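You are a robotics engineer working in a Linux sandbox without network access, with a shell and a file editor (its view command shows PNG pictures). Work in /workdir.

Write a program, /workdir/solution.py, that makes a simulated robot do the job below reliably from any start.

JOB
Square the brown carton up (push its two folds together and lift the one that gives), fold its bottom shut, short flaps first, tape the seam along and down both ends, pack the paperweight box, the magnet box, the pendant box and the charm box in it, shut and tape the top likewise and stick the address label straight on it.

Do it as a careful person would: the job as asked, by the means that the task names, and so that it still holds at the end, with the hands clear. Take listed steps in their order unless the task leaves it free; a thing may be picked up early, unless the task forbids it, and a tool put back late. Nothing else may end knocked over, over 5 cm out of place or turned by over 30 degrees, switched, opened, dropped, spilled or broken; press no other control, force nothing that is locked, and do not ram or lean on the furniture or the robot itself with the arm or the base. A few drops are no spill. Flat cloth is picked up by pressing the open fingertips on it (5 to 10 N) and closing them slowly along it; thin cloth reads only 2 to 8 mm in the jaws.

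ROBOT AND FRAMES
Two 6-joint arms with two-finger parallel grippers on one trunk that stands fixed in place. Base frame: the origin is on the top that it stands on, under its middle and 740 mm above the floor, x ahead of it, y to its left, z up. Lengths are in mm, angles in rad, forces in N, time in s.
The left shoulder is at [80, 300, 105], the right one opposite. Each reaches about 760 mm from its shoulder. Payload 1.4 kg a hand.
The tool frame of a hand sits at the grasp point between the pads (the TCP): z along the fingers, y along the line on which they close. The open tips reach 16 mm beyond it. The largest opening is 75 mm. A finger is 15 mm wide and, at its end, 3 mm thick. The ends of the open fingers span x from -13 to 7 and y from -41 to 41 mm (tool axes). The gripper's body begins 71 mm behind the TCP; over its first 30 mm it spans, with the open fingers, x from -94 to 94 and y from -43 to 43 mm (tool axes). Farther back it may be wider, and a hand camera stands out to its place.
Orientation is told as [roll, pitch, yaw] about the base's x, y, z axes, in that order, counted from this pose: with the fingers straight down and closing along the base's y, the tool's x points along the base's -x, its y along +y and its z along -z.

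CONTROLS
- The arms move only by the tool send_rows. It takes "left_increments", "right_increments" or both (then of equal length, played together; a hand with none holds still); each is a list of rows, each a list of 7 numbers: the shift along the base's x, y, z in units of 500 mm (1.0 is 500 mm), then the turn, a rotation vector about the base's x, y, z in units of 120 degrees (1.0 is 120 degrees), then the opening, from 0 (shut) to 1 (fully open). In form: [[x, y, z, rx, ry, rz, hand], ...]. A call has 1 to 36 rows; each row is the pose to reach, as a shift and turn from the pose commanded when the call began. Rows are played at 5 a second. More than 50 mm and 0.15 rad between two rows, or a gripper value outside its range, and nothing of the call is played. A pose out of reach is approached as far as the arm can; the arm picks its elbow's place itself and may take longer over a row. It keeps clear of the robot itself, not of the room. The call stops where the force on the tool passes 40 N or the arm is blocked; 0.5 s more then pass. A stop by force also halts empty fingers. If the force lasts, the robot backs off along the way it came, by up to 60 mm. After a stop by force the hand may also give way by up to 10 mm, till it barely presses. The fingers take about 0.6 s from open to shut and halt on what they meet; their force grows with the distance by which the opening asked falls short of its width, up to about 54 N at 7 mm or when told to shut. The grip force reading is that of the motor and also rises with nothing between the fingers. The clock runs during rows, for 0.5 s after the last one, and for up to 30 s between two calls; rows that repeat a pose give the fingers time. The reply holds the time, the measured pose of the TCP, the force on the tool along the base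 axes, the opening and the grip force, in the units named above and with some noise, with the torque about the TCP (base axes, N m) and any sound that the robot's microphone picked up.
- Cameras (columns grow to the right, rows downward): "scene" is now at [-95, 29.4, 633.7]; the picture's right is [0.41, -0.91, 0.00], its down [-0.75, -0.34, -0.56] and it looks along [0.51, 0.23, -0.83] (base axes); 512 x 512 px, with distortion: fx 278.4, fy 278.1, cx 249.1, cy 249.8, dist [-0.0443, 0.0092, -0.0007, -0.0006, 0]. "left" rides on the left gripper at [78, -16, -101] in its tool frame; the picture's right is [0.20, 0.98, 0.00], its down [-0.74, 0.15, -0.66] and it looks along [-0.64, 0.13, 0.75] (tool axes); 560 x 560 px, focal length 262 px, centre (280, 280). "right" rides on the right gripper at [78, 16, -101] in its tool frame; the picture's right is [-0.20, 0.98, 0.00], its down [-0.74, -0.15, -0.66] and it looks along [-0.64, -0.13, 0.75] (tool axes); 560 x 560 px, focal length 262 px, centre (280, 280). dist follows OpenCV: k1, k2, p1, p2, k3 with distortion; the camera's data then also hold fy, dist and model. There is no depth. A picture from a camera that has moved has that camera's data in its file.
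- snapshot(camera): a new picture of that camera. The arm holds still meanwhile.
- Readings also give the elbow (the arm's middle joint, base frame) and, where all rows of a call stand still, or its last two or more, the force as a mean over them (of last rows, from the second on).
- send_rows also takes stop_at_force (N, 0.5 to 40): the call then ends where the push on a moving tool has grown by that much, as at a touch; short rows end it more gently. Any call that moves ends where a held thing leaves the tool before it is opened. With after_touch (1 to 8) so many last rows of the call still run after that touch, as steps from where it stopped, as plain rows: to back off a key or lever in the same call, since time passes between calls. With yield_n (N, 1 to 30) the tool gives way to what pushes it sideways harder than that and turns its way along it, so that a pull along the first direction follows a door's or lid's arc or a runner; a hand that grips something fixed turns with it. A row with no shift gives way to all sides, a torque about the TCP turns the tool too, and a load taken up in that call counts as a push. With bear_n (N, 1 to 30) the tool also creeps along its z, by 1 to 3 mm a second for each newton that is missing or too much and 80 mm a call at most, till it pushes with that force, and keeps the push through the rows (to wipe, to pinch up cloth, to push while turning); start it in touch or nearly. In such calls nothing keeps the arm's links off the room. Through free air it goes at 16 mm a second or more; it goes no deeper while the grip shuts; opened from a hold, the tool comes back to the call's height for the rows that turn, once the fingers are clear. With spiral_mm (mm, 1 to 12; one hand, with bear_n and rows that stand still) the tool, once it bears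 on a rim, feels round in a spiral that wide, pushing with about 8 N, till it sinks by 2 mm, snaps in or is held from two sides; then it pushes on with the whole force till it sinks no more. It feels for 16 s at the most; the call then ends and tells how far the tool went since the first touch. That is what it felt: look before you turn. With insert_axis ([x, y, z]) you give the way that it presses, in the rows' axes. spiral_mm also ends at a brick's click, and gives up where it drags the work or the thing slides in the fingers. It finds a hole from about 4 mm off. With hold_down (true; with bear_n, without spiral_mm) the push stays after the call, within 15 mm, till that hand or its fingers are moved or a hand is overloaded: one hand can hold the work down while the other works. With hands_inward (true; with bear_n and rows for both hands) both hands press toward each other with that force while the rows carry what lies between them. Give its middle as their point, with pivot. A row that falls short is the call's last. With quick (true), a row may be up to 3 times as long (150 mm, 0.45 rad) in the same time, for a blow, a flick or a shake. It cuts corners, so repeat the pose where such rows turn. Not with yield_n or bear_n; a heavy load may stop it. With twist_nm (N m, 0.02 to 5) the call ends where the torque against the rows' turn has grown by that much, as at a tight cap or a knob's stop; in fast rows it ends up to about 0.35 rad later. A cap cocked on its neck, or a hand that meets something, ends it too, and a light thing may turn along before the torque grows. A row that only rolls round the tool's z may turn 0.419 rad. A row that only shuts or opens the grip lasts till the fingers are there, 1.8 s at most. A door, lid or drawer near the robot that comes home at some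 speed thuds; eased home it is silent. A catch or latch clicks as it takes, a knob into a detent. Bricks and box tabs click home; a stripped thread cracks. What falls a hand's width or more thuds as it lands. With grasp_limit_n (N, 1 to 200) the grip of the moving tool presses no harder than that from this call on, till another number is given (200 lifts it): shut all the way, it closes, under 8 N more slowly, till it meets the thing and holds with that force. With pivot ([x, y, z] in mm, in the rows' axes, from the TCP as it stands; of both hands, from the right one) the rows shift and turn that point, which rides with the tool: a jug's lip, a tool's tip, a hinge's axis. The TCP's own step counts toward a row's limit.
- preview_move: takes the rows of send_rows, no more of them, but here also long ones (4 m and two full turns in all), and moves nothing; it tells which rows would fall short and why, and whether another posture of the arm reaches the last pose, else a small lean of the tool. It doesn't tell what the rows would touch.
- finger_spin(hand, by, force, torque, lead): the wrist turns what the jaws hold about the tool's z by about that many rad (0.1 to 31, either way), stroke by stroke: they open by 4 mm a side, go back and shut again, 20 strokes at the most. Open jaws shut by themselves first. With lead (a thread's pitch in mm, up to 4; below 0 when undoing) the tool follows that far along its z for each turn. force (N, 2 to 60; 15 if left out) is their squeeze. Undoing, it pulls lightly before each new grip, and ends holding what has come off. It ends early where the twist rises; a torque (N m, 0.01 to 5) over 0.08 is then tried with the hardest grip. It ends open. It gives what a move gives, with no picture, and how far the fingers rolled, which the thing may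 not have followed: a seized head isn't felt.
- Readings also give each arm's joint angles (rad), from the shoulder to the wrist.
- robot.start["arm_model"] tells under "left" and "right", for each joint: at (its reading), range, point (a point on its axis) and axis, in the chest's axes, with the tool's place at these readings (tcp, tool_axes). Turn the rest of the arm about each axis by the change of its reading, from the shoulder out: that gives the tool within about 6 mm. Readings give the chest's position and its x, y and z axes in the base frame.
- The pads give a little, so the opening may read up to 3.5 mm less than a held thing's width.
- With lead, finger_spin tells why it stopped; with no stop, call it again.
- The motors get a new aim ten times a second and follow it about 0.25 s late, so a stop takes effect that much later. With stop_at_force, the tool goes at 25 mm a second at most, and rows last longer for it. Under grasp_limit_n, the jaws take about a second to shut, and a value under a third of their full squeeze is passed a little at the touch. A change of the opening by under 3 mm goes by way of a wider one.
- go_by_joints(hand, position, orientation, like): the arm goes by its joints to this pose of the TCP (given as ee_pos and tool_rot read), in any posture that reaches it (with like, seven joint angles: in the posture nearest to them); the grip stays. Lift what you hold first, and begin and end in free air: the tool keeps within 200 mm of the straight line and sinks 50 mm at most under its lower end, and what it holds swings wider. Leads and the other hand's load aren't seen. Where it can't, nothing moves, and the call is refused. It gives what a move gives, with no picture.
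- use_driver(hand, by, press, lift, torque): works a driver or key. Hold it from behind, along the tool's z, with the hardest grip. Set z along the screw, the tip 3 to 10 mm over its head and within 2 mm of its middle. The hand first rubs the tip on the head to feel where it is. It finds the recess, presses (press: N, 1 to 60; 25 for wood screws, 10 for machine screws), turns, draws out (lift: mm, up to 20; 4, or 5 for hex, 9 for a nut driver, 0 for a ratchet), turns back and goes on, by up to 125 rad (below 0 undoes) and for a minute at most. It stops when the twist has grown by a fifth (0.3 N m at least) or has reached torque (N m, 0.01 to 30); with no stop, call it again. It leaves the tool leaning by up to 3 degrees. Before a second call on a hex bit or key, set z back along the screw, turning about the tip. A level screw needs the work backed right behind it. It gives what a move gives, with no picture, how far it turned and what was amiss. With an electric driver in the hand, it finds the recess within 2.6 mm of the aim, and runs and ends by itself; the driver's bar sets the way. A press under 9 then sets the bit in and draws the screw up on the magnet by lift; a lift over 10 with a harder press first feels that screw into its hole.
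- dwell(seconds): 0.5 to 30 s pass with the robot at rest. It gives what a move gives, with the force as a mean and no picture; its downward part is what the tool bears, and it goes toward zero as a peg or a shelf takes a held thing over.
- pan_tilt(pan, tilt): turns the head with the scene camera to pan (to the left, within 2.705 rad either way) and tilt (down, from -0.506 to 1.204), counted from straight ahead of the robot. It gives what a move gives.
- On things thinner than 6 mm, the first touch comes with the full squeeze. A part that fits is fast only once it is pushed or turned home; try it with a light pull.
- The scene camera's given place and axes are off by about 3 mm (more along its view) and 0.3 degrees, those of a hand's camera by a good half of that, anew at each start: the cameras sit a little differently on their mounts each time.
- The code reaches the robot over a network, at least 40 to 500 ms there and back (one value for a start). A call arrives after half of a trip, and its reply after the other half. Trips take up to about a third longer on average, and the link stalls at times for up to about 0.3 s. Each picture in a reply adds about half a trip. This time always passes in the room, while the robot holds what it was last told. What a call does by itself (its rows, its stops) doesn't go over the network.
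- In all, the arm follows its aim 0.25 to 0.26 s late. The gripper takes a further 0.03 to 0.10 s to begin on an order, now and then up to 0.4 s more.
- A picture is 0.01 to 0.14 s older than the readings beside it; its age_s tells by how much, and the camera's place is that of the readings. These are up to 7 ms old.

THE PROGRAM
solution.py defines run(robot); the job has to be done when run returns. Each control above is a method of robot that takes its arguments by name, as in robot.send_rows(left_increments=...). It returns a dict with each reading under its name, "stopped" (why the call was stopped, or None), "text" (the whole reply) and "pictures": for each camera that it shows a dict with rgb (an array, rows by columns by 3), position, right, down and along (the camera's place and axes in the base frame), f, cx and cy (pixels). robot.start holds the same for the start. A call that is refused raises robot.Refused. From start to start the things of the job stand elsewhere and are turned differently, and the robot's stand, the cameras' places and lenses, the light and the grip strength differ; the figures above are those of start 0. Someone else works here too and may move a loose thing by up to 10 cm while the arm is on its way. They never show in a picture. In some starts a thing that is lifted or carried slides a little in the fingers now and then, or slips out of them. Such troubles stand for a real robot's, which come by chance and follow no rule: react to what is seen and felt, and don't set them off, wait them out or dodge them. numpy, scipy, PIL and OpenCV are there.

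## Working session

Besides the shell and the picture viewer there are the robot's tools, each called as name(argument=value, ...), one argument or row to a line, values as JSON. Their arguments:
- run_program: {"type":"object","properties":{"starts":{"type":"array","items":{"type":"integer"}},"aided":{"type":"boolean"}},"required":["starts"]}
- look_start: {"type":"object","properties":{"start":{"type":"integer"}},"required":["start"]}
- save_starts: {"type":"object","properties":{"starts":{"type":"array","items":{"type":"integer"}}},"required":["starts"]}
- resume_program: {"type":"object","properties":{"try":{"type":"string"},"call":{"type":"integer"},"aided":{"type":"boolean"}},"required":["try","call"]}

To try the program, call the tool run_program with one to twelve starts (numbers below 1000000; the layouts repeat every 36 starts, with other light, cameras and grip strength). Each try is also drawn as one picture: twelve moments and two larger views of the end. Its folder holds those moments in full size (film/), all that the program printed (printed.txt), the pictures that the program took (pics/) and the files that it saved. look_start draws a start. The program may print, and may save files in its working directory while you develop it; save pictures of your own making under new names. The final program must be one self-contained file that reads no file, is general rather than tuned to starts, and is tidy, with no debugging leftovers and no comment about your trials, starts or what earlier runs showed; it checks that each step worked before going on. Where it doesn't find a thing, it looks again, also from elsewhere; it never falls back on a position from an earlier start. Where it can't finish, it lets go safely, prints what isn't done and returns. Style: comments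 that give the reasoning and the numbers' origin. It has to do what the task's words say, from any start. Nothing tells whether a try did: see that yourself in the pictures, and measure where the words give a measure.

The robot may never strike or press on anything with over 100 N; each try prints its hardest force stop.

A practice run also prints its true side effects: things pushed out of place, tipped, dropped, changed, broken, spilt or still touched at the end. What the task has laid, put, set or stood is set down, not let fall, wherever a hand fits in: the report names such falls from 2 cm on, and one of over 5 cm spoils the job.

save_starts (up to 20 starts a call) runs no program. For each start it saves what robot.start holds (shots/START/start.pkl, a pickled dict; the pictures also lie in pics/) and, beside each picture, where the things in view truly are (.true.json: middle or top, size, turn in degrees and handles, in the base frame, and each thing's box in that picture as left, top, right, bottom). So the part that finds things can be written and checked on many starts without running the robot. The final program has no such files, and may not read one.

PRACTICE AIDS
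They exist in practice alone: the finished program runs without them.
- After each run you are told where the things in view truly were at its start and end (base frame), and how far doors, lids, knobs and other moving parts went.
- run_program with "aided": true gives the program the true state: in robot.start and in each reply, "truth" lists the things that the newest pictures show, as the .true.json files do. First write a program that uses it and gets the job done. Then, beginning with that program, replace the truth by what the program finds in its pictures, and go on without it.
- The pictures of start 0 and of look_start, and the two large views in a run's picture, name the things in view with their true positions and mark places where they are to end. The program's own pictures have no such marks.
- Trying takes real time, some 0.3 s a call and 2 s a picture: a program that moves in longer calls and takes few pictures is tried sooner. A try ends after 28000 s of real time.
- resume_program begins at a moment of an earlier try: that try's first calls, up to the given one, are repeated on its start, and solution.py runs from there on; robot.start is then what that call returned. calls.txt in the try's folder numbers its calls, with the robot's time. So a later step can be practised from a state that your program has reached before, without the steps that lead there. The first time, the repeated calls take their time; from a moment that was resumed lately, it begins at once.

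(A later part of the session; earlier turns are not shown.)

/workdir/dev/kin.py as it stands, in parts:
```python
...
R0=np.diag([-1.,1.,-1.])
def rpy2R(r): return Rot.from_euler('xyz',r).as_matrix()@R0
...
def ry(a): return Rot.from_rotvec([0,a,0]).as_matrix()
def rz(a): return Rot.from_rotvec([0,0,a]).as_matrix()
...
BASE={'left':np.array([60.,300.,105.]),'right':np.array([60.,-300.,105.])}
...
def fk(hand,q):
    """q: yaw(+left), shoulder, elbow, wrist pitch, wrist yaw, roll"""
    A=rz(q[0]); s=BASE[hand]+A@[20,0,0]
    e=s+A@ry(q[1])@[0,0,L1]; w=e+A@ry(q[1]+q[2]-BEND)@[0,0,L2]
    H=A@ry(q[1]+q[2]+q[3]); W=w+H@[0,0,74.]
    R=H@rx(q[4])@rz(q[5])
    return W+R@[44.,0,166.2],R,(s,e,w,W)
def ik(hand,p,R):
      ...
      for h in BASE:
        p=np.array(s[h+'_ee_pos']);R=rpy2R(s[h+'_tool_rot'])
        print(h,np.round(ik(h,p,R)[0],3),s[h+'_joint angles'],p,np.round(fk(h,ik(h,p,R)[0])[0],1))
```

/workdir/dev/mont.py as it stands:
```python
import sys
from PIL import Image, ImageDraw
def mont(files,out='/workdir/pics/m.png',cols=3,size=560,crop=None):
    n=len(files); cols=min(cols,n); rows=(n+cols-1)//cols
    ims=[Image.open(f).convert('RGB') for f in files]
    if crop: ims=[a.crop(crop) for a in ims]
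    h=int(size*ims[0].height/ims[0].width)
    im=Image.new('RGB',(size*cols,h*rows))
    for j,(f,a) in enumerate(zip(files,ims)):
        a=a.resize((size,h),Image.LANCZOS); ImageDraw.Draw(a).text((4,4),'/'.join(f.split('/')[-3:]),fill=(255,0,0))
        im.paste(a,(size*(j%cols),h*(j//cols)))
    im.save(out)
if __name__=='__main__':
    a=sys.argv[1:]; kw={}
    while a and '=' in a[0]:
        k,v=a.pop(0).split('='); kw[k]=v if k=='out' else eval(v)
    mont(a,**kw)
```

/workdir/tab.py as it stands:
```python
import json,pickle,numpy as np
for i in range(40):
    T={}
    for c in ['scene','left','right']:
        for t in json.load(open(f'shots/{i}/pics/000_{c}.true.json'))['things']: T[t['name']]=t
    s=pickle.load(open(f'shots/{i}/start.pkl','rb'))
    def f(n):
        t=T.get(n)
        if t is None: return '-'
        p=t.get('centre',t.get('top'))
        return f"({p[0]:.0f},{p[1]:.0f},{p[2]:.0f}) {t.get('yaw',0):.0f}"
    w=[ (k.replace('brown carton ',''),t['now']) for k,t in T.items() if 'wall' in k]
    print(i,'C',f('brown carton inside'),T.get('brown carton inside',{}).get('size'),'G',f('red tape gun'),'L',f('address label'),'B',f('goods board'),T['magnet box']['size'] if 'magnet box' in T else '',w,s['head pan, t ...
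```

View /workdir/pics/m.png

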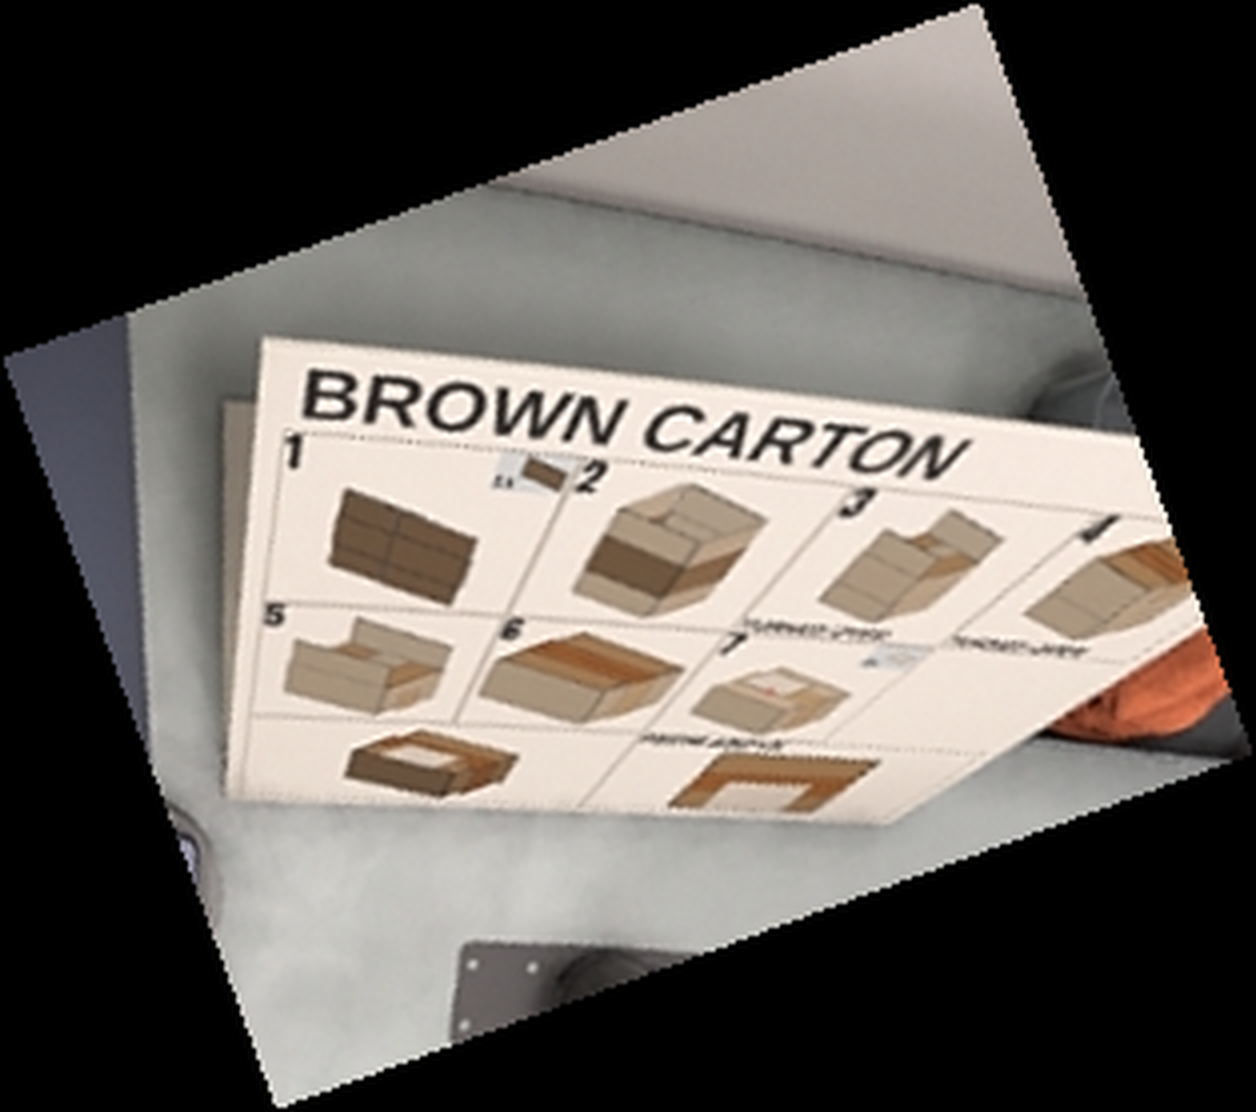

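run_program(
  starts=[13],
  aided=true,
)

```text
start 13: the program ran to its end; ended at 21 s after 20 calls; force stops 0; side effects: none; picture: runs/004_start13/film.png
truly, at the start (base frame, mm): brown carton middle [247.0, -187.0, 2.0], turned 98.0 degrees; paperweight box middle [182.0, -502.0, 28.0], turned -129.0 degrees; brown carton inside top [292.0, -181.0, 74.0], turned 98.0 degrees; magnet box middle [115.0, -576.0, 28.0], turned -137.0 degrees; pendant box middle [257.0, -568.0, 28.0], turned -134.0 degrees; charm box middle [190.0, -643.0, 28.0], turned -126.0 degrees; address label middle [277.0, 312.0, 75.0], turned 121.0 degrees; brown carton left bottom flap middle [333.0, -205.0, 8.0], turned to 0.0 degrees (shut 90.0, open 0.0); label feeder middle [254.0, 299.0, 38.0], turned 121.0 degrees; brown carton front bottom flap middle [333.0, -175.0, 2.0], turned to 0.0 degrees (shut 90.0, open 0.0); brown carton left wall middle [252.0, -217.0, 8.0], turned to 2.0 degrees (shut 90.0, open 0.0); brown carton left top flap middle [170.0, -229.0, 8.0], turned to 0.0 degrees (shut 90.0, open 0.0); brown carton front top flap middle [162.0, -199.0, 2.0], turned to 0.0 degrees (shut 90.0, open 0.0); red tape gun middle [208.0, 115.0, 29.0], turned -175.0 degrees; brown carton back bottom flap middle [313.0, -37.0, 11.0], turned to 0.0 degrees (shut 90.0, open 0.0); brown carton back wall middle [228.0, -49.0, 11.0], turned to 178.0 degrees (shut 90.0, open 0.0)
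truly, at the end (base frame, mm): paperweight box middle [182.0, -502.0, 28.0], turned -129.0 degrees; magnet box middle [115.0, -576.0, 28.0], turned -137.0 degrees; charm box middle [190.0, -643.0, 28.0], turned -126.0 degrees; brown carton left bottom flap middle [333.0, -205.0, 8.0], turned to 0.0 degrees (shut 90.0, open 0.0); brown carton left wall middle [252.0, -217.0, 8.0], turned to 2.0 degrees (shut 90.0, open 0.0); red tape gun middle [208.0, 115.0, 29.0], turned -175.0 degrees; brown carton back wall middle [228.0, -49.0, 11.0], turned to 178.0 degrees (shut 90.0, open 0.0); brown carton left top flap middle [170.0, -229.0, 8.0], turned to 0.0 degrees (shut 90.0, open 0.0); brown carton front top flap middle [162.0, -199.0, 2.0], turned to 0.0 degrees (shut 90.0, open 0.0); brown carton back top flap middle [142.0, -61.0, 11.0], turned to 0.0 degrees (shut 90.0, open 0.0); brown carton right top flap middle [142.0, -31.0, 4.0], turned to -0.0 degrees (shut 90.0, open 0.0)
truly, parts that move: brown carton left bottom flap turns from 90 (shut) to 0 (open) degrees: 0 at the start, 0 to 0 on the way, 0 at the end; brown carton front bottom flap turns from 90 (shut) to 0 (open) degrees: 0 at the start, 0 to 0 on the way, 0 at the end; brown carton left wall turns from 90 (shut) to 0 (open) degrees: 2 at the start, 2 to 2 on the way, 2 at the end; brown carton left top flap turns from 90 (shut) to 0 (open) degrees: 0 at the start, 0 to 0 on the way, 0 at the end; brown carton front top flap turns from 90 (shut) to 0 (open) degrees: 0 at the start, 0 to 0 on the way, 0 at the end; brown carton back bottom flap turns from 90 (shut) to 0 (open) degrees: 0 at the start, 0 to 0 on the way, 0 at the end; brown carton back wall turns from 90 (shut) to 0 (open) degrees: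 178 at the start, 178 to 178 on the way, 178 at the end; brown carton back top flap turns from 90 (shut) to 0 (open) degrees: 0 at the start, 0 to 0 on the way, 0 at the end
look right [130, -50, 230] 0.3 [147.  54. 157.]
None
look right [100, 20, 220] 0.29 [ 65. 104. 129.]
None
look right [200, 0, 220] 0.28 [117.  76. 157.]
None
look right [150, 100, 230] 0.24 [ 91. 102. 116.]
None
look left [100, 190, 240] 0.21 [ 52. 129. 137.]
None
look left [90, 130, 230] 0.21 [ 43. 121. 111.]
None
look left [200, 200, 230] 0.07 [107. 148. 158.]
None
```

```bash
cd /workdir; ls runs/004_start13/pics/*.png; python3 dev/mont.py size=900 cols=2 "crop=(100,0,460,360)" $(ls runs/004_start13/pics/*_{right,left}.png | grep -v 000_ | sed -n '1p;2p;4p;5p')
```

```text
runs/004_start13/pics/000_left.png
runs/004_start13/pics/000_right.png
runs/004_start13/pics/000_scene.png
runs/004_start13/pics/004_right.png
runs/004_start13/pics/007_right.png
runs/004_start13/pics/009_right.png
runs/004_start13/pics/011_right.png
runs/004_start13/pics/015_left.png
runs/004_start13/pics/017_left.png
runs/004_start13/pics/019_left.png
runs/004_start13/pics/023_scene.png
```

View /workdir/pics/m.png

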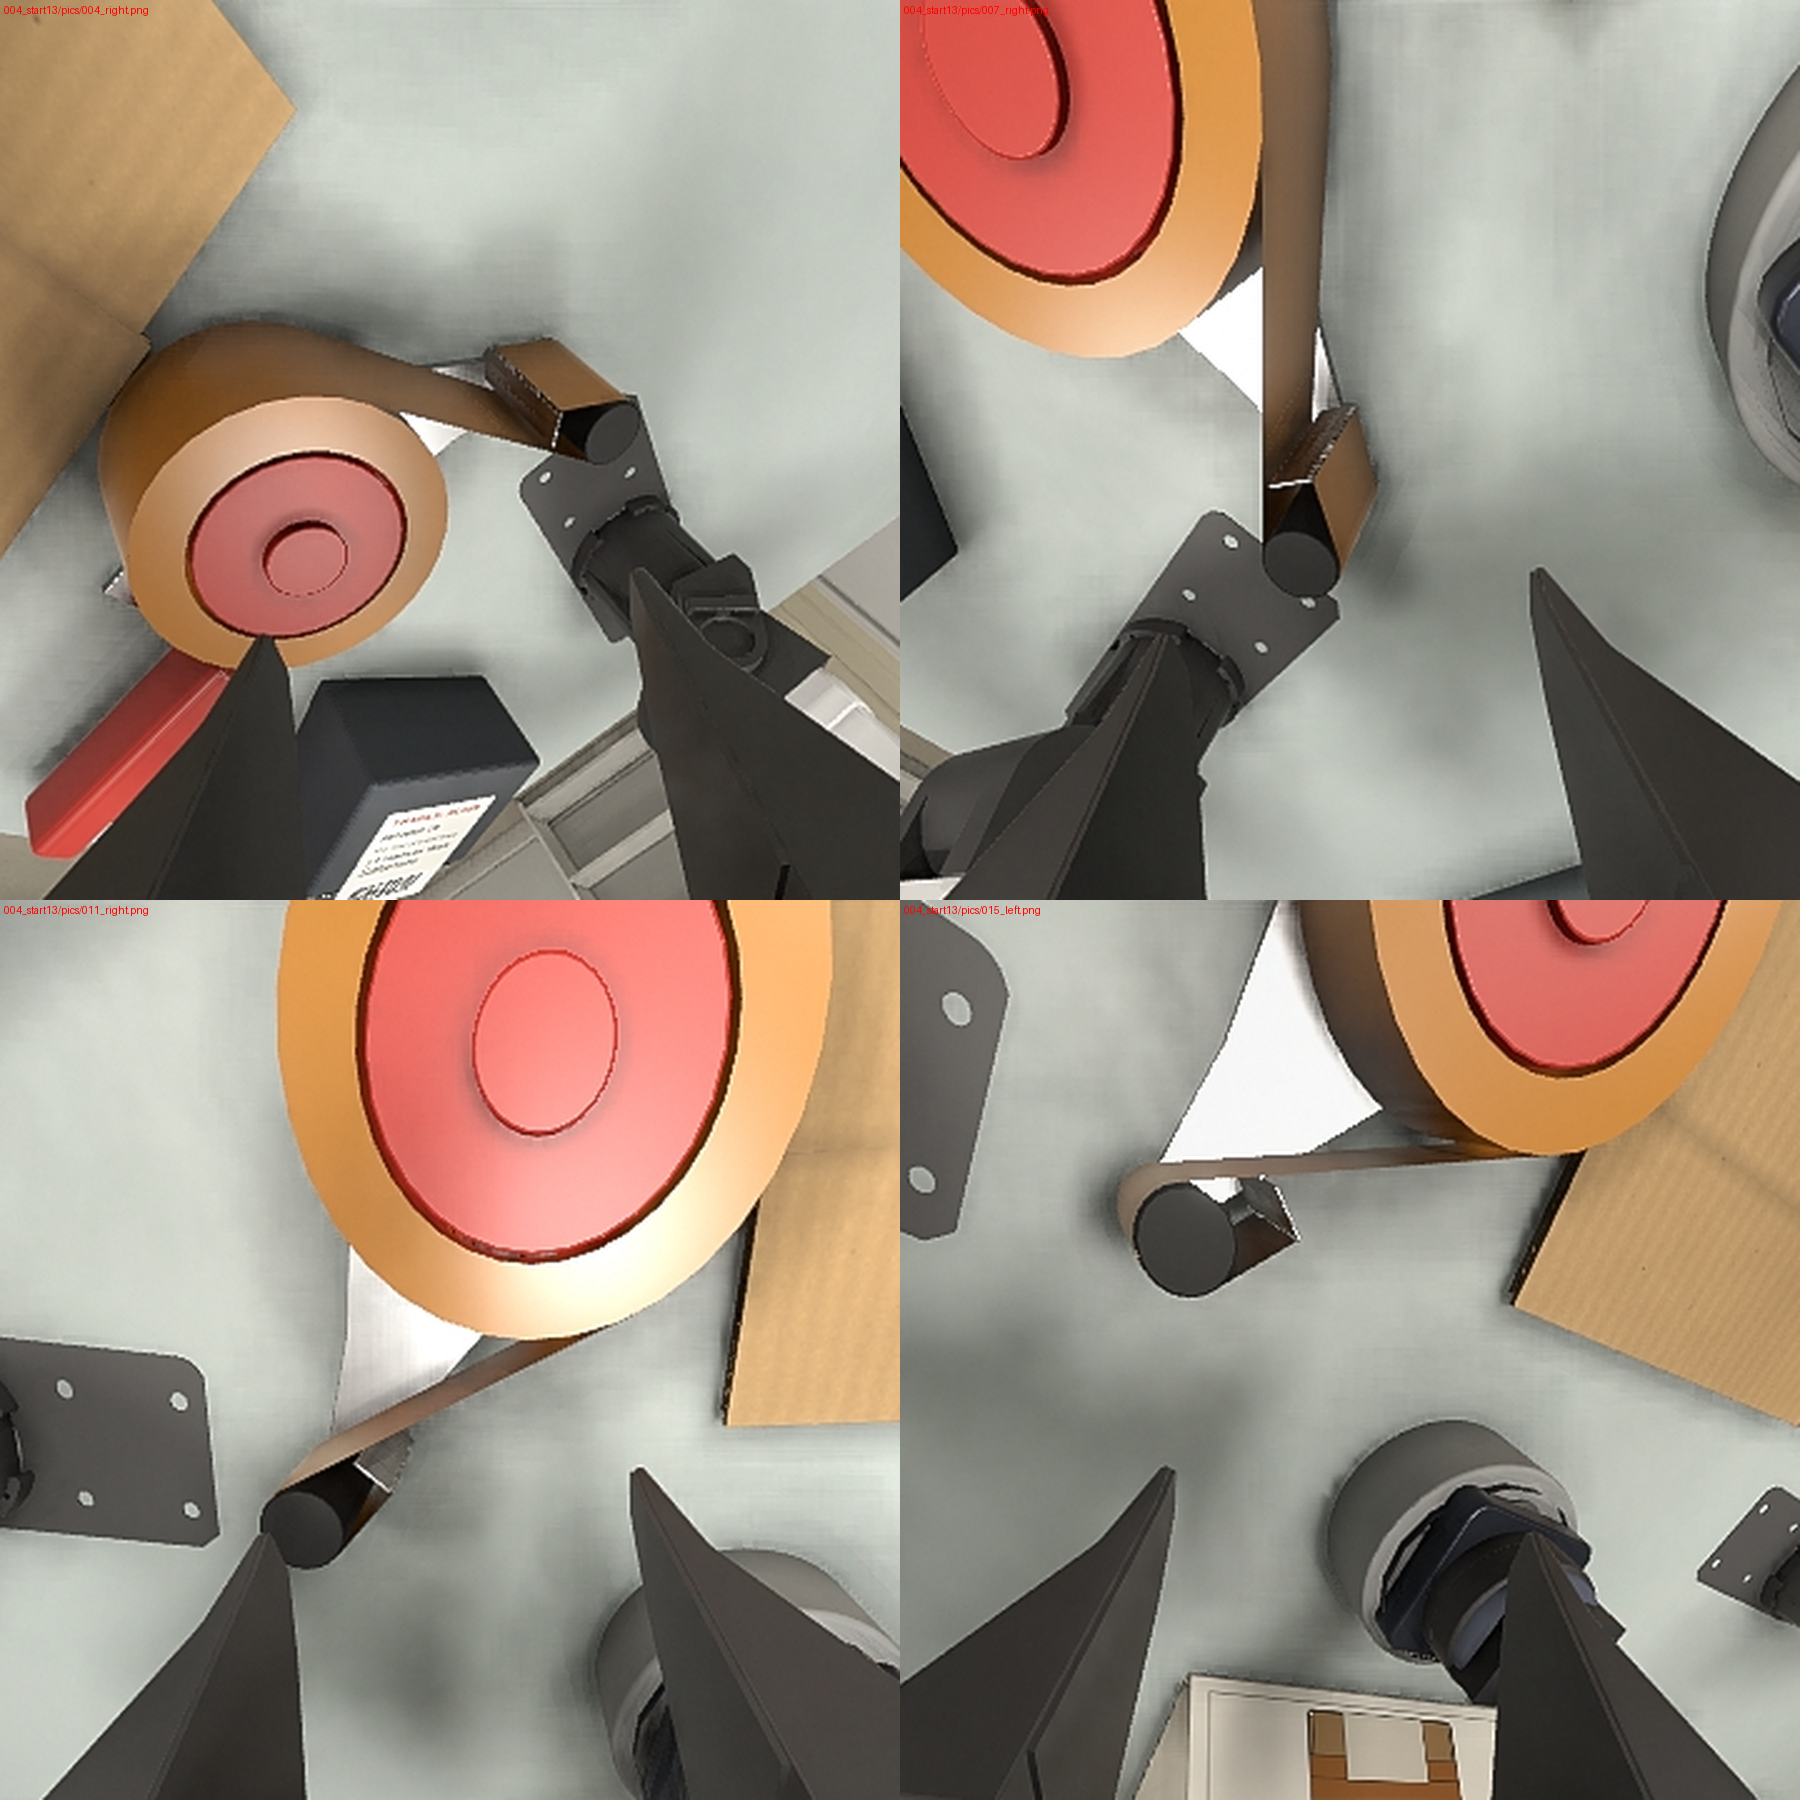

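```bash
cd /workdir; cat > dev/cam.py <<'E'
import json,numpy as np,cv2
from PIL import Image
def load(f):
    f=f.replace('.png','')
    c=json.load(open(f+'.json')); c['rgb']=np.array(Image.open(f+'.png').convert('RGB')); return c
def project(c,P):
    d=np.asarray(P,float)-np.array(c['position']); z=d@np.array(c['along'])
    x=d@np.array(c['right'])/z; y=d@np.array(c['down'])/z
    if 'dist' in c:
        k1,k2,p1,p2,k3=c['dist']; r=x*x+y*y; g=1+k1*r+k2*r*r+k3*r**3
        x,y=x*g+2*p1*x*y+p2*(r+2*x*x),y*g+p1*(r+2*y*y)+2*p2*x*y
    u=np.stack([c['cx']+c['f']*x,c['cy']+c.get('fy',c['f'])*y],-1)
    u[z<=0]=-1e4
    return u
def rect(c,o,ex,ey,xr,yr,s=3,grid=10):
    xs=np.arange(xr[0],xr[1],1/s); ys=np.arange(yr[1],yr[0],-1/s)
    X,Y=np.meshgrid(xs,ys); P=np.array(o)+X[...,None]*np.array(ex)+Y[...,None]*np.array(ey)
    u=project(c,P).astype(np.float32)
    im=cv2.remap(c['rgb'],u[...,0],u[...,1],cv2.INTER_CUBIC)
    if grid:
        ov=im.copy()
        for x in np.arange(np.ceil(xr[0]/grid)*grid,xr[1],grid):
            i=int((x-xr[0])*s); cv2.line(ov,(i,0),(i,im.shape[0]),(0,0,255) if x%(5*grid)==0 else (0,200,200),1)
            if x%(5*grid)==0: cv2.putText(im,str(int(x)),(i+2,12),0,.45,(255,0,0),1); cv2.putText(ov,str(int(x)),(i+2,12),0,.45,(255,0,0),1)
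        for y in np.arange(np.ceil(yr[0]/grid)*grid,yr[1],grid):
            i=int((yr[1]-y)*s); cv2.line(ov,(0,i),(im.shape[1],i),(0,0,255) if y%(5*grid)==0 else (0,200,200),1)
            if y%(5*grid)==0: cv2.putText(im,str(int(y)),(2,i-2),0,.45,(255,0,0),1); cv2.putText(ov,str(int(y)),(2,i-2),0,.45,(255,0,0),1)
        im=cv2.addWeighted(im,.7,ov,.3,0)
    return im
E
python3 - <<'E'
import sys; sys.path.insert(0,'dev')
from cam import *
a=np.radians(-175); ex=[np.cos(a),np.sin(a),0]; ey=[-np.sin(a),np.cos(a),0]
ims=[rect(load('runs/004_start13/pics/'+f),[208,115,54],ex,ey,(-170,170),(-80,80),s=3) for f in ['000_scene','011_right','017_left','015_left']]
a=np.radians(176); ex=[np.cos(a),np.sin(a),0]; ey=[-np.sin(a),np.cos(a),0]
ims+=[rect(load('runs/003_start0/pics/'+f),[175,523,z],ex,ey,(-170,170),(-80,80),s=3) for f,z in [('005_left',54),('005_left',42)]]
Image.fromarray(np.hstack([np.vstack(ims[:3]),np.vstack(ims[3:])])).save('pics/m.png')
E
```

```text
(no output)
```

View /workdir/pics/m.png

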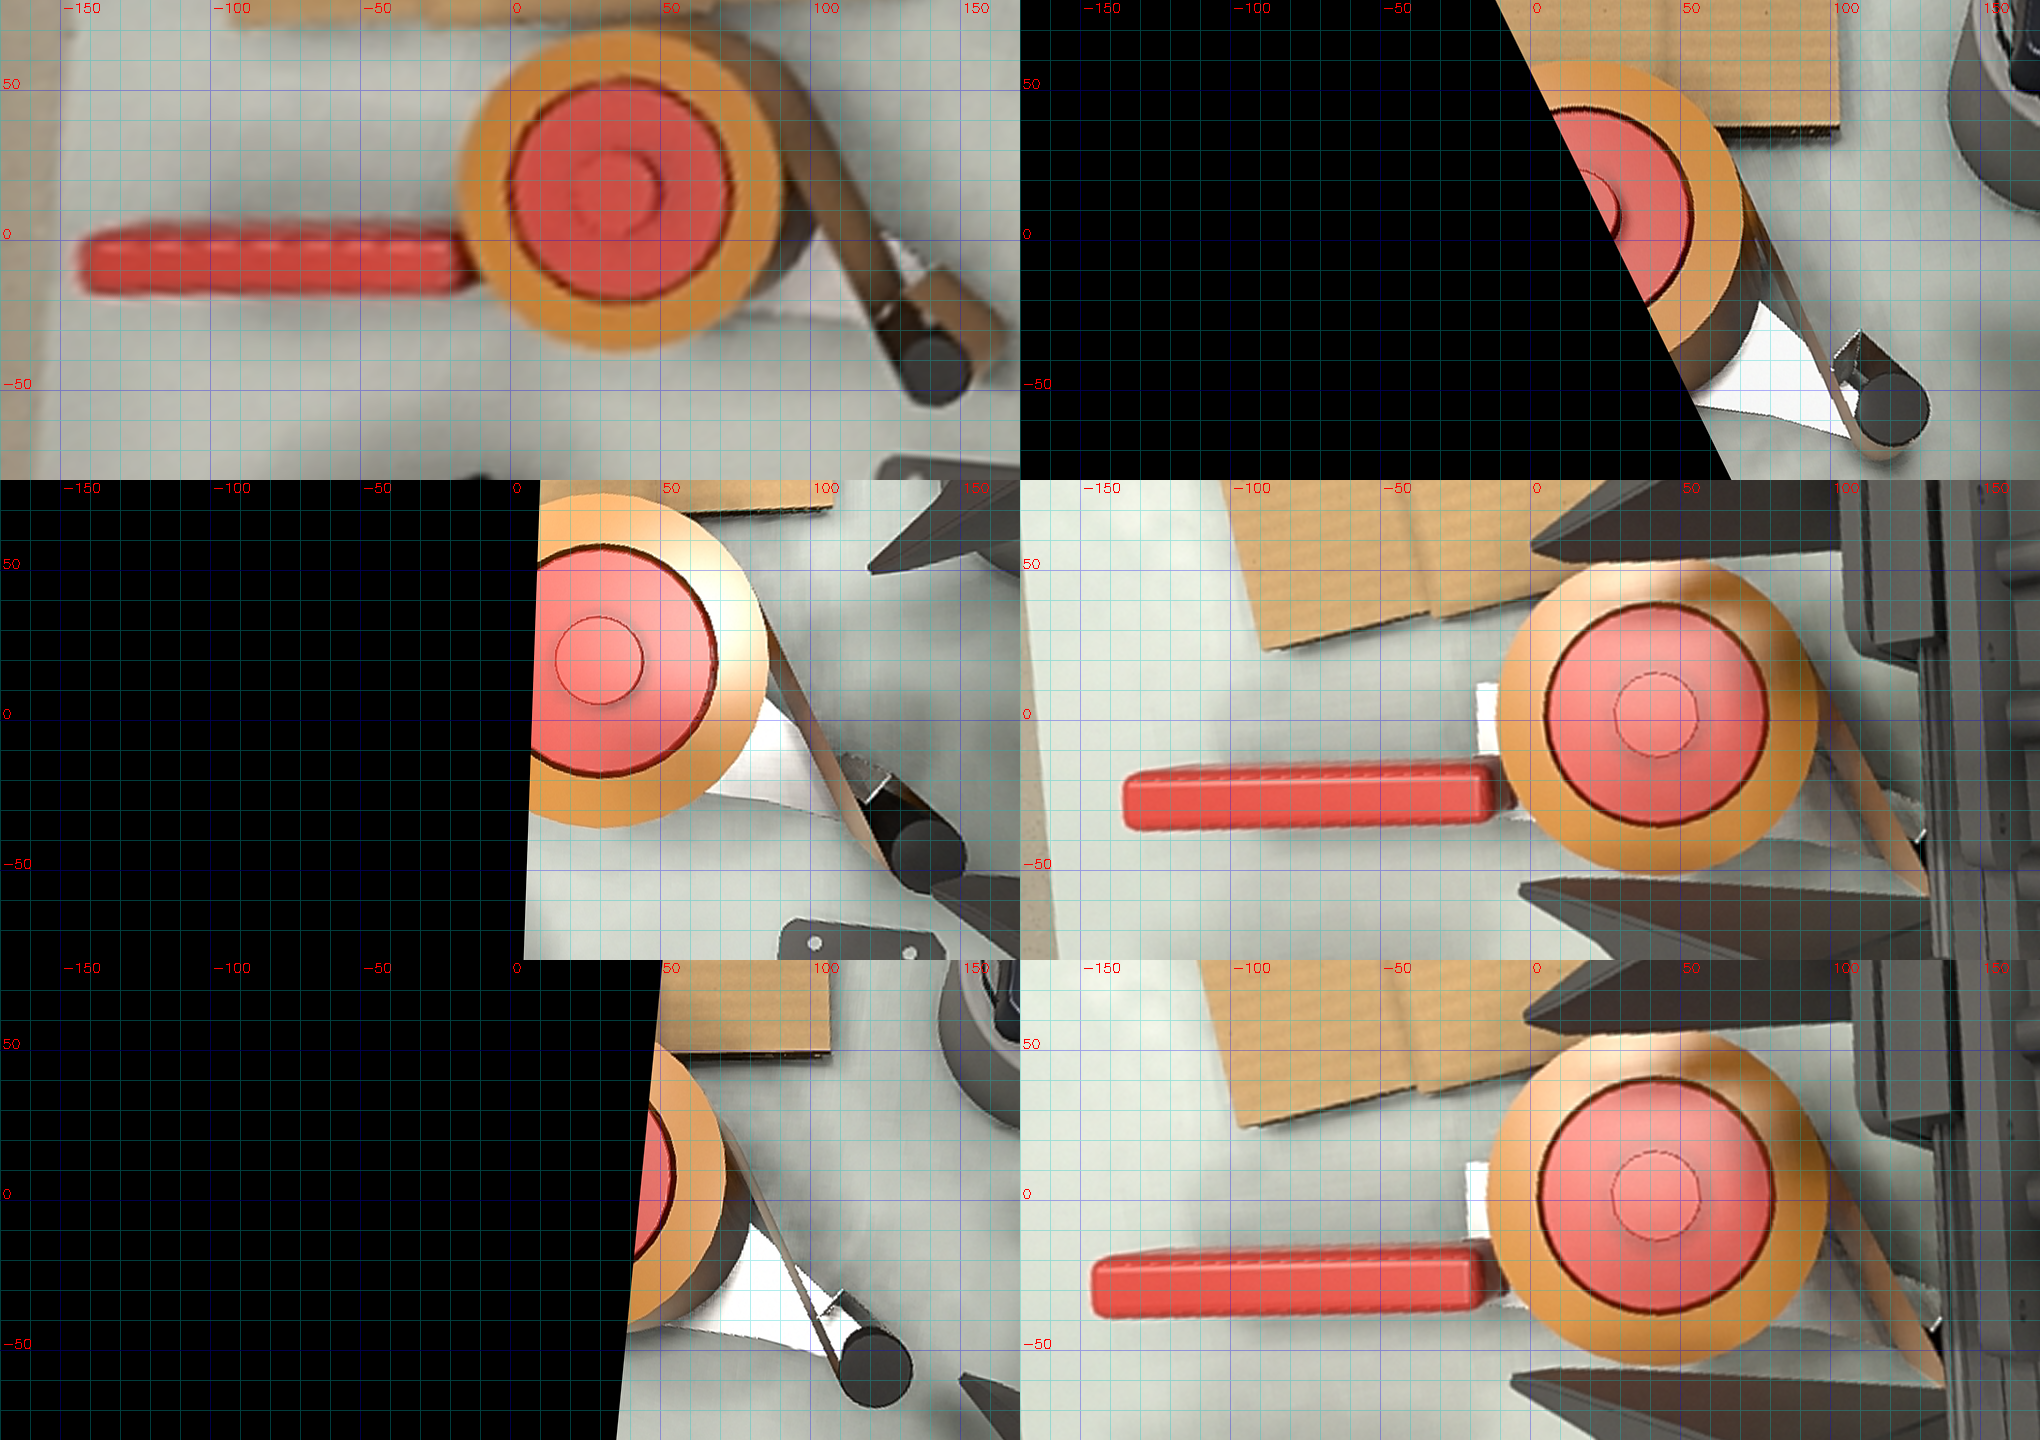

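```bash
cd /workdir
cat > dev/mo.py <<'E'
import os,pickle,json,numpy as np
from kin import *
np.set_printoptions(precision=1,suppress=True,linewidth=200)
HANDS=('left','right')
def rv(R): return Rot.from_matrix(R).as_rotvec()
def ex(v): return Rot.from_rotvec(v).as_matrix()
def down(yaw=0.,lean=0.,lean_dir=None):
    """fingers down, closing across `yaw`; tips lean toward lean_dir (default yaw)"""
    d=yaw if lean_dir is None else lean_dir
    return rz(d)@ry(-lean)@rz(yaw-d)@R0
def bearing(hand,p): return np.arctan2(p[1]-BASE[hand][1],p[0]-BASE[hand][0])
class Bot:
    def __init__(s,robot,resume=None):
        s.robot=robot; s.r=robot.start; s.n=0; s.T={}; s.v={}
        if resume:
            st=pickle.load(open(f'/workdir/runs/{resume[0]}/ck_{resume[1]}.pkl','rb')); s.__dict__.update(st)
        else:
            s.cmd={h:(*s.pose(h),1.) for h in HANDS}
        s.note(robot.start)
    def ck(s,name):
        pickle.dump({k:v for k,v in s.__dict__.items() if k!='robot'},open(f'ck_{name}.pkl','wb')); print('CHECKPOINT',name,'call',s.n)
    def note(s,r):
        for t in r.get('truth',[]) or []: s.T[t['name'].replace('brown carton ','')]=t
    def call(s,name,**kw):
        r=getattr(s.robot,name)(**kw); s.n+=1; s.note(r)
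        if 'time' in r: s.r=r
        return r
    def pose(s,h): return np.array(s.r[h+'_ee_pos']),rpy2R(s.r[h+'_tool_rot'])
    def force(s,h): return np.array(s.r[h+'_ft_force'])
    def snap(s,c='scene'): return s.call('snapshot',camera=c)['pictures'][c]
    def play(s,left=None,right=None,**kw):
        P={h:list(p) for h,p in (('left',left),('right',right)) if p}
        n=max(len(p) for p in P.values())
        for h in P: P[h]+=[P[h][-1]]*(n-len(P[h]))
        for h in P:
            m=[ik(h,p,R)[1] for p,R,g in P[h]]
            if min(m)<0: i=int(np.argmin(m)); print('!! IK',h,i,n,P[h][i][0],np.round(ik(h,*P[h][i][:2])[0],2).tolist(),round(min(m),2))
        for i in range(0,n,36):
            a={}
            for h in P:
                p0,Rc,_=s.cmd[h]
                a[h+'_increments']=[[*map(float,(p-p0)/500),*map(float,rv(R@Rc.T)/(2*np.pi/3)),float(g)] for p,R,g in P[h][i:i+36]]
            r=s.call('send_rows',**a,**kw)
            for h in P: s.cmd[h]=P[h][min(i+35,n-1)]
            extra=[l for l in r['text'].split('\n') if not l.startswith(('time','left_','right_','chest','head pan','left joints','right joints','stops so'))]
            if extra: print('  >>',s.n,' | '.join(extra)[:400])
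            if r['stopped'] or 'now the measured' in r['text']:
                for h in P: s.cmd[h]=(*s.pose(h),s.cmd[h][2])
                return r
        return r
    def line(s,h,p=None,R=None,g=None,step=30.,turn=.12,frm=None,n=None):
        p0,Rc,g0=frm or s.cmd[h]
        p=p0 if p is None else np.array(p,float); R=Rc if R is None else R; g=g0 if g is None else g
        w=rv(R@Rc.T); n=n or max(1,int(np.ceil(max(np.linalg.norm(p-p0)/step,np.linalg.norm(w)/turn))))
        return [(p0+(p-p0)*t,ex(w*t)@Rc,g) for t in np.arange(1,n+1)/n]
    def jline(s,h,p,R,g=None,step=40.,turn=.13,frm=None):
        p0,Rc,g0=frm or s.cmd[h]; g=g0 if g is None else g
        a=ik(h,p0,Rc)[0]; b=ik(h,p,R)[0]
        for n in range(1,200):
            P=[fk(h,a+(b-a)*t)[:2] for t in np.arange(n+1)/n]
            if all(np.linalg.norm(u[0]-v[0])<step and np.linalg.norm(rv(u[1]@v[1].T))<turn for u,v in zip(P,P[1:])): break
        return [(p,R,g) for p,R in P[1:]]
    def go(s,h,p=None,R=None,g=None,step=30.,turn=.12,n=None,**kw):
        return s.play(**{h:s.line(h,p,R,g,step,turn,n=n)},**kw)
    def jgo(s,h,p,R,g=None,**kw): return s.play(**{h:s.jline(h,np.array(p,float),R,g,**kw)})
    def grip(s,h,g,**kw): return s.play(**{h:[(*s.cmd[h][:2],g)]*3},**kw)
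    def settle(s,h,p,R,k=2):
        for _ in range(k):
            a,A=s.pose(h); c,C,g=s.cmd[h]
            s.go(h,c+(p-a),ex(rv(R@A.T))@C)
    def show(s,*hs,tag=''):
        for h in hs or HANDS:
            a,A=s.pose(h)
            print(f' [{s.n}] {tag} {h[0]} p',a,'lag',a-s.cmd[h][0],np.degrees(rv(A@s.cmd[h][1].T)),'F',s.force(h),'w',s.r[h+'_gripper_width'],s.r[h+'_finger_force'])
    def angles(s,snap=True):
        if snap:
            s.T0=dict(s.T); s.T={}; s.snap()
        print('   ANG',{k.replace(' flap','').replace('bottom','b').replace('top','t'):t['now'] for k,t in sorted(s.T.items()) if 'now' in t},'inside',s.T.get('inside',{}).get('top'),s.T.get('inside',{}).get('yaw'))
        if snap: s.T={**s.T0,**s.T}
E
cat > solution.py <<'E'
import sys; sys.path.insert(0,'/workdir/dev')
from mo import *
def run(robot):
    b=Bot(robot)
    ins=b.T['inside']; a=np.radians(ins['yaw']); u=np.array([np.cos(a),np.sin(a),0]); w=np.array([np.sin(a),-np.cos(a),0])
    c=np.array(ins['top']); c[2]=0; c=c-w*45.5   # front wall centre
    A=c-u*100; B=c+u*240
    print(A,B)
    RL=down(a-np.pi/2,0); RR=down(a-np.pi/2,0.0)
    pl=B+u*20+[0,0,100]; pr=A-u*20+[0,0,100]
    b.play(left=b.jline('left',pl,RL,0),right=b.jline('right',pr,RR,0))
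    b.show(); b.snap('left'); b.snap('right')
    for h,p,R in (('left',pl,RL),('right',pr,RR)):
        b.go(h,p-[0,0,65]); b.settle(h,p-[0,0,65],R); b.show(h)
        b.go(h,b.cmd[h][0]-[0,0,40],step=3,stop_at_force=5); b.show(h,tag='table')
        b.go(h,b.cmd[h][0]+[0,0,2]); b.show(h)
    b.angles()
    b.ck('down')
    for k in range(4):
        b.play(left=b.line('left',b.cmd['left'][0]-u*6,n=3),right=b.line('right',b.cmd['right'][0]+u*6,n=3)); b.show()
    b.angles(); b.snap('left'); b.snap('right')
    b.ck('press')
    p0=b.cmd['left'][0]
    for t in np.radians([5,10,20,30,45,60,75,90]):
        b.go('left',p0-u*140*(1-np.cos(t))+[0,0,140*np.sin(t)],step=5); b.show(); b.angles()
E
```

```text
(no output)
```

run_program(
  starts=[13],
  aided=true,
)

```text
start 13: the program ran to its end; ended at 39 s after 37 calls; force stops 0; side effects: order carton left is still touched; picture: runs/005_start13/film.png
truly, at the start (base frame, mm): brown carton middle [247.0, -187.0, 2.0], turned 98.0 degrees; paperweight box middle [182.0, -502.0, 28.0], turned -129.0 degrees; brown carton inside top [292.0, -181.0, 74.0], turned 98.0 degrees; magnet box middle [115.0, -576.0, 28.0], turned -137.0 degrees; pendant box middle [257.0, -568.0, 28.0], turned -134.0 degrees; charm box middle [190.0, -643.0, 28.0], turned -126.0 degrees; address label middle [277.0, 312.0, 75.0], turned 121.0 degrees; brown carton left bottom flap middle [333.0, -205.0, 8.0], turned to 0.0 degrees (shut 90.0, open 0.0); label feeder middle [254.0, 299.0, 38.0], turned 121.0 degrees; brown carton front bottom flap middle [333.0, -175.0, 2.0], turned to 0.0 degrees (shut 90.0, open 0.0); brown carton left wall middle [252.0, -217.0, 8.0], turned to 2.0 degrees (shut 90.0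, open 0.0); brown carton left top flap middle [170.0, -229.0, 8.0], turned to 0.0 degrees (shut 90.0, open 0.0); brown carton front top flap middle [162.0, -199.0, 2.0], turned to 0.0 degrees (shut 90.0, open 0.0); red tape gun middle [208.0, 115.0, 29.0], turned -175.0 degrees; brown carton back bottom flap middle [313.0, -37.0, 11.0], turned to 0.0 degrees (shut 90.0, open 0.0); brown carton back wall middle [228.0, -49.0, 11.0], turned to 178.0 degrees (shut 90.0, open 0.0)
truly, at the end (base frame, mm): brown carton middle [246.0, -185.0, 2.0], turned 98.0 degrees; brown carton inside top [290.0, -179.0, 74.0], turned 98.0 degrees; magnet box middle [115.0, -576.0, 28.0], turned -137.0 degrees; charm box middle [190.0, -643.0, 28.0], turned -126.0 degrees; address label middle [277.0, 312.0, 75.0], turned 121.0 degrees; brown carton left wall middle [251.0, -215.0, 8.0], turned to 2.0 degrees (shut 90.0, open 0.0); brown carton left bottom flap middle [332.0, -203.0, 8.0], turned to 0.0 degrees (shut 90.0, open 0.0); brown carton left top flap middle [169.0, -227.0, 8.0], turned to 0.0 degrees (shut 90.0, open 0.0); brown carton back wall middle [226.0, -47.0, 11.0], turned to 178.0 degrees (shut 90.0, open 0.0); brown carton front bottom flap middle [332.0, -173.0, 2.0], turned to 0.0 degrees (shut 90.0, open 0.0); brown carton front top flap middle [161.0, -198.0, 2.0], turned to 0.0 degrees (shut 90.0, open 0.0); brown carton back top flap middle [140.0, -60.0, 11.0], turned to 0.0 degrees (shut 90.0, open 0.0); brown carton back bottom flap middle [311.0, -34.0, 11.0], turned to 0.0 degrees (shut 90.0, open 0.0); red tape gun middle [200.0, 151.0, 29.0], turned -171.0 degrees; goods board middle [186.0, -572.0, 4.0], turned -132.0 degrees; label feeder middle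 [254.0, 299.0, 38.0], turned 121.0 degrees
truly, parts that move: brown carton left bottom flap turns from 90 (shut) to 0 (open) degrees: 0 at the start, 0 to 0 on the way, 0 at the end; brown carton front bottom flap turns from 90 (shut) to 0 (open) degrees: 0 at the start, 0 to 0 on the way, 0 at the end; brown carton left wall turns from 90 (shut) to 0 (open) degrees: 2 at the start, 2 to 2 on the way, 2 at the end; brown carton left top flap turns from 90 (shut) to 0 (open) degrees: 0 at the start, 0 to 0 on the way, 0 at the end; brown carton front top flap turns from 90 (shut) to 0 (open) degrees: 0 at the start, 0 to 0 on the way, 0 at the end; brown carton back bottom flap turns from 90 (shut) to 0 (open) degrees: 0 at the start, 0 to 0 on the way, 0 at the end; brown carton back wall turns from 90 (shut) to 0 (open) degrees: 178 at the start, 178 to 178 on the way, 178 at the end; brown carton back top flap turns from 90 (shut) to 0 (open) degrees: 0 at the start, 0 to 0 on the way, 0 at the end
G {'back b': 0.0, 'back t': 0.0, 'back wall': 178.0, 'front b': 0.0, 'front t': 0.0, 'left b': 0.0, 'left t': 0.0, 'left wall': 2.0} inside [290.0, -179.0, 74.0] 98.0
 [28]  l p [211.4  38.1  86.8] lag [ 0.3  2.3 -3.1] [ 0.  -0.1 -0.2] F [-1.4  1.2 -0.9] w 0.0 38.6
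 [28]  r p [ 261.3 -286.7   16.7] lag [ 1.6 -5.3 -1.4] [-0.6  0.   0.3] F [ 0.3 -1.2  1.3] w 0.1 33.8
   ANG {'back b': 0.0, 'back t': 0.0, 'back wall': 178.0, 'front b': 0.0, 'front t': 0.0, 'left b': 0.0, 'left t': 0.0, 'left wall': 2.0} inside [290.0, -179.0, 74.0] 98.0
 [30]  l p [214.8  16.6 117.6] lag [ 0.7  2.9 -1.3] [-0.1 -0.2 -0.2] F [-1.3  2.1 -1.4] w 0.0 38.9
 [30]  r p [ 261.3 -286.6   16.7] lag [ 1.6 -5.2 -1.4] [-0.6  0.   0.3] F [ 0.4 -1.7 -0.5] w 0.1 34.0
   ANG {'back b': 0.0, 'back t': 0.0, 'back wall': 178.0, 'front b': 0.0, 'front t': 0.0, 'left b': 0.0, 'left t': 0.0, 'left wall': 2.0} inside [290.0, -179.0, 74.0] 98.0
 [32]  l p [219.4 -11.8 139.5] lag [ 1.2  3.2 -1.6] [-0.1 -0.2 -0.2] F [-2.   4.5 -3.4] w 0.0 38.9
 [32]  r p [ 261.2 -286.6   16.8] lag [ 1.5 -5.2 -1.3] [-0.6  0.   0.3] F [ 0.5 -0.8  0.8] w 0.1 33.8
   ANG {'back b': 0.0, 'back t': 0.0, 'back wall': 178.0, 'front b': 0.0, 'front t': 0.0, 'left b': 0.0, 'left t': 0.0, 'left wall': 2.0} inside [290.0, -179.0, 74.0] 98.0
!! IK left 7 8 [222.9 -48.4 155.1] [-1.03, 0.59, 0.93, 1.66, -0.0, -1.17] -0.12
  >> 34 left hand out of reach, approached as far as the arm can: row 4 (row 4: joint 4 at its end (1 is at the shoulder); short by 6.0 mm and 0.0 rad)
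 [34]  l p [220.9 -23.9 143.1] lag [ -2.   24.5 -12. ] [-0.2 -0.3 -0.1] F [-0.7  3.1 -1.7] w 0.0 38.5
 [34]  r p [ 261.2 -286.5   16.8] lag [ 1.5 -5.1 -1.3] [-0.6  0.   0.4] F [ 0.2 -0.2 -0.3] w 0.1 33.9
   ANG {'back b': 0.0, 'back t': 0.0, 'back wall': 178.0, 'front b': 0.0, 'front t': 0.0, 'left b': 0.0, 'left t': 0.0, 'left wall': 2.0} inside [290.0, -179.0, 74.0] 98.0
!! IK left 7 8 [227.9 -84.3 159.9] [-1.06, 0.92, 0.33, 1.93, -0.0, -1.2] -0.4
  >> 36 left hand out of reach, approached as far as the arm can: row 3 (row 3: joint 4 at its end (1 is at the shoulder); short by 6.0 mm and 0.0 rad)
 [36]  l p [221.7 -31.3 142.3] lag [ -6.2  53.  -17.6] [-0.7 -0.5 -0.2] F [-0.6  4.1 -1.1] w 0.0 38.8
 [36]  r p [ 261.2 -286.5   16.8] lag [ 1.5 -5.1 -1.3] [-0.6  0.   0.4] F [ 0.5 -0.3 -1.1] w 0.1 33.7
   ANG {'back b': 0.0, 'back t': 0.0, 'back wall': 178.0, 'front b': 0.0, 'front t': 0.0, 'left b': 0.0, 'left t': 0.0, 'left wall': 2.0} inside [290.0, -179.0, 74.0] 98.0
```

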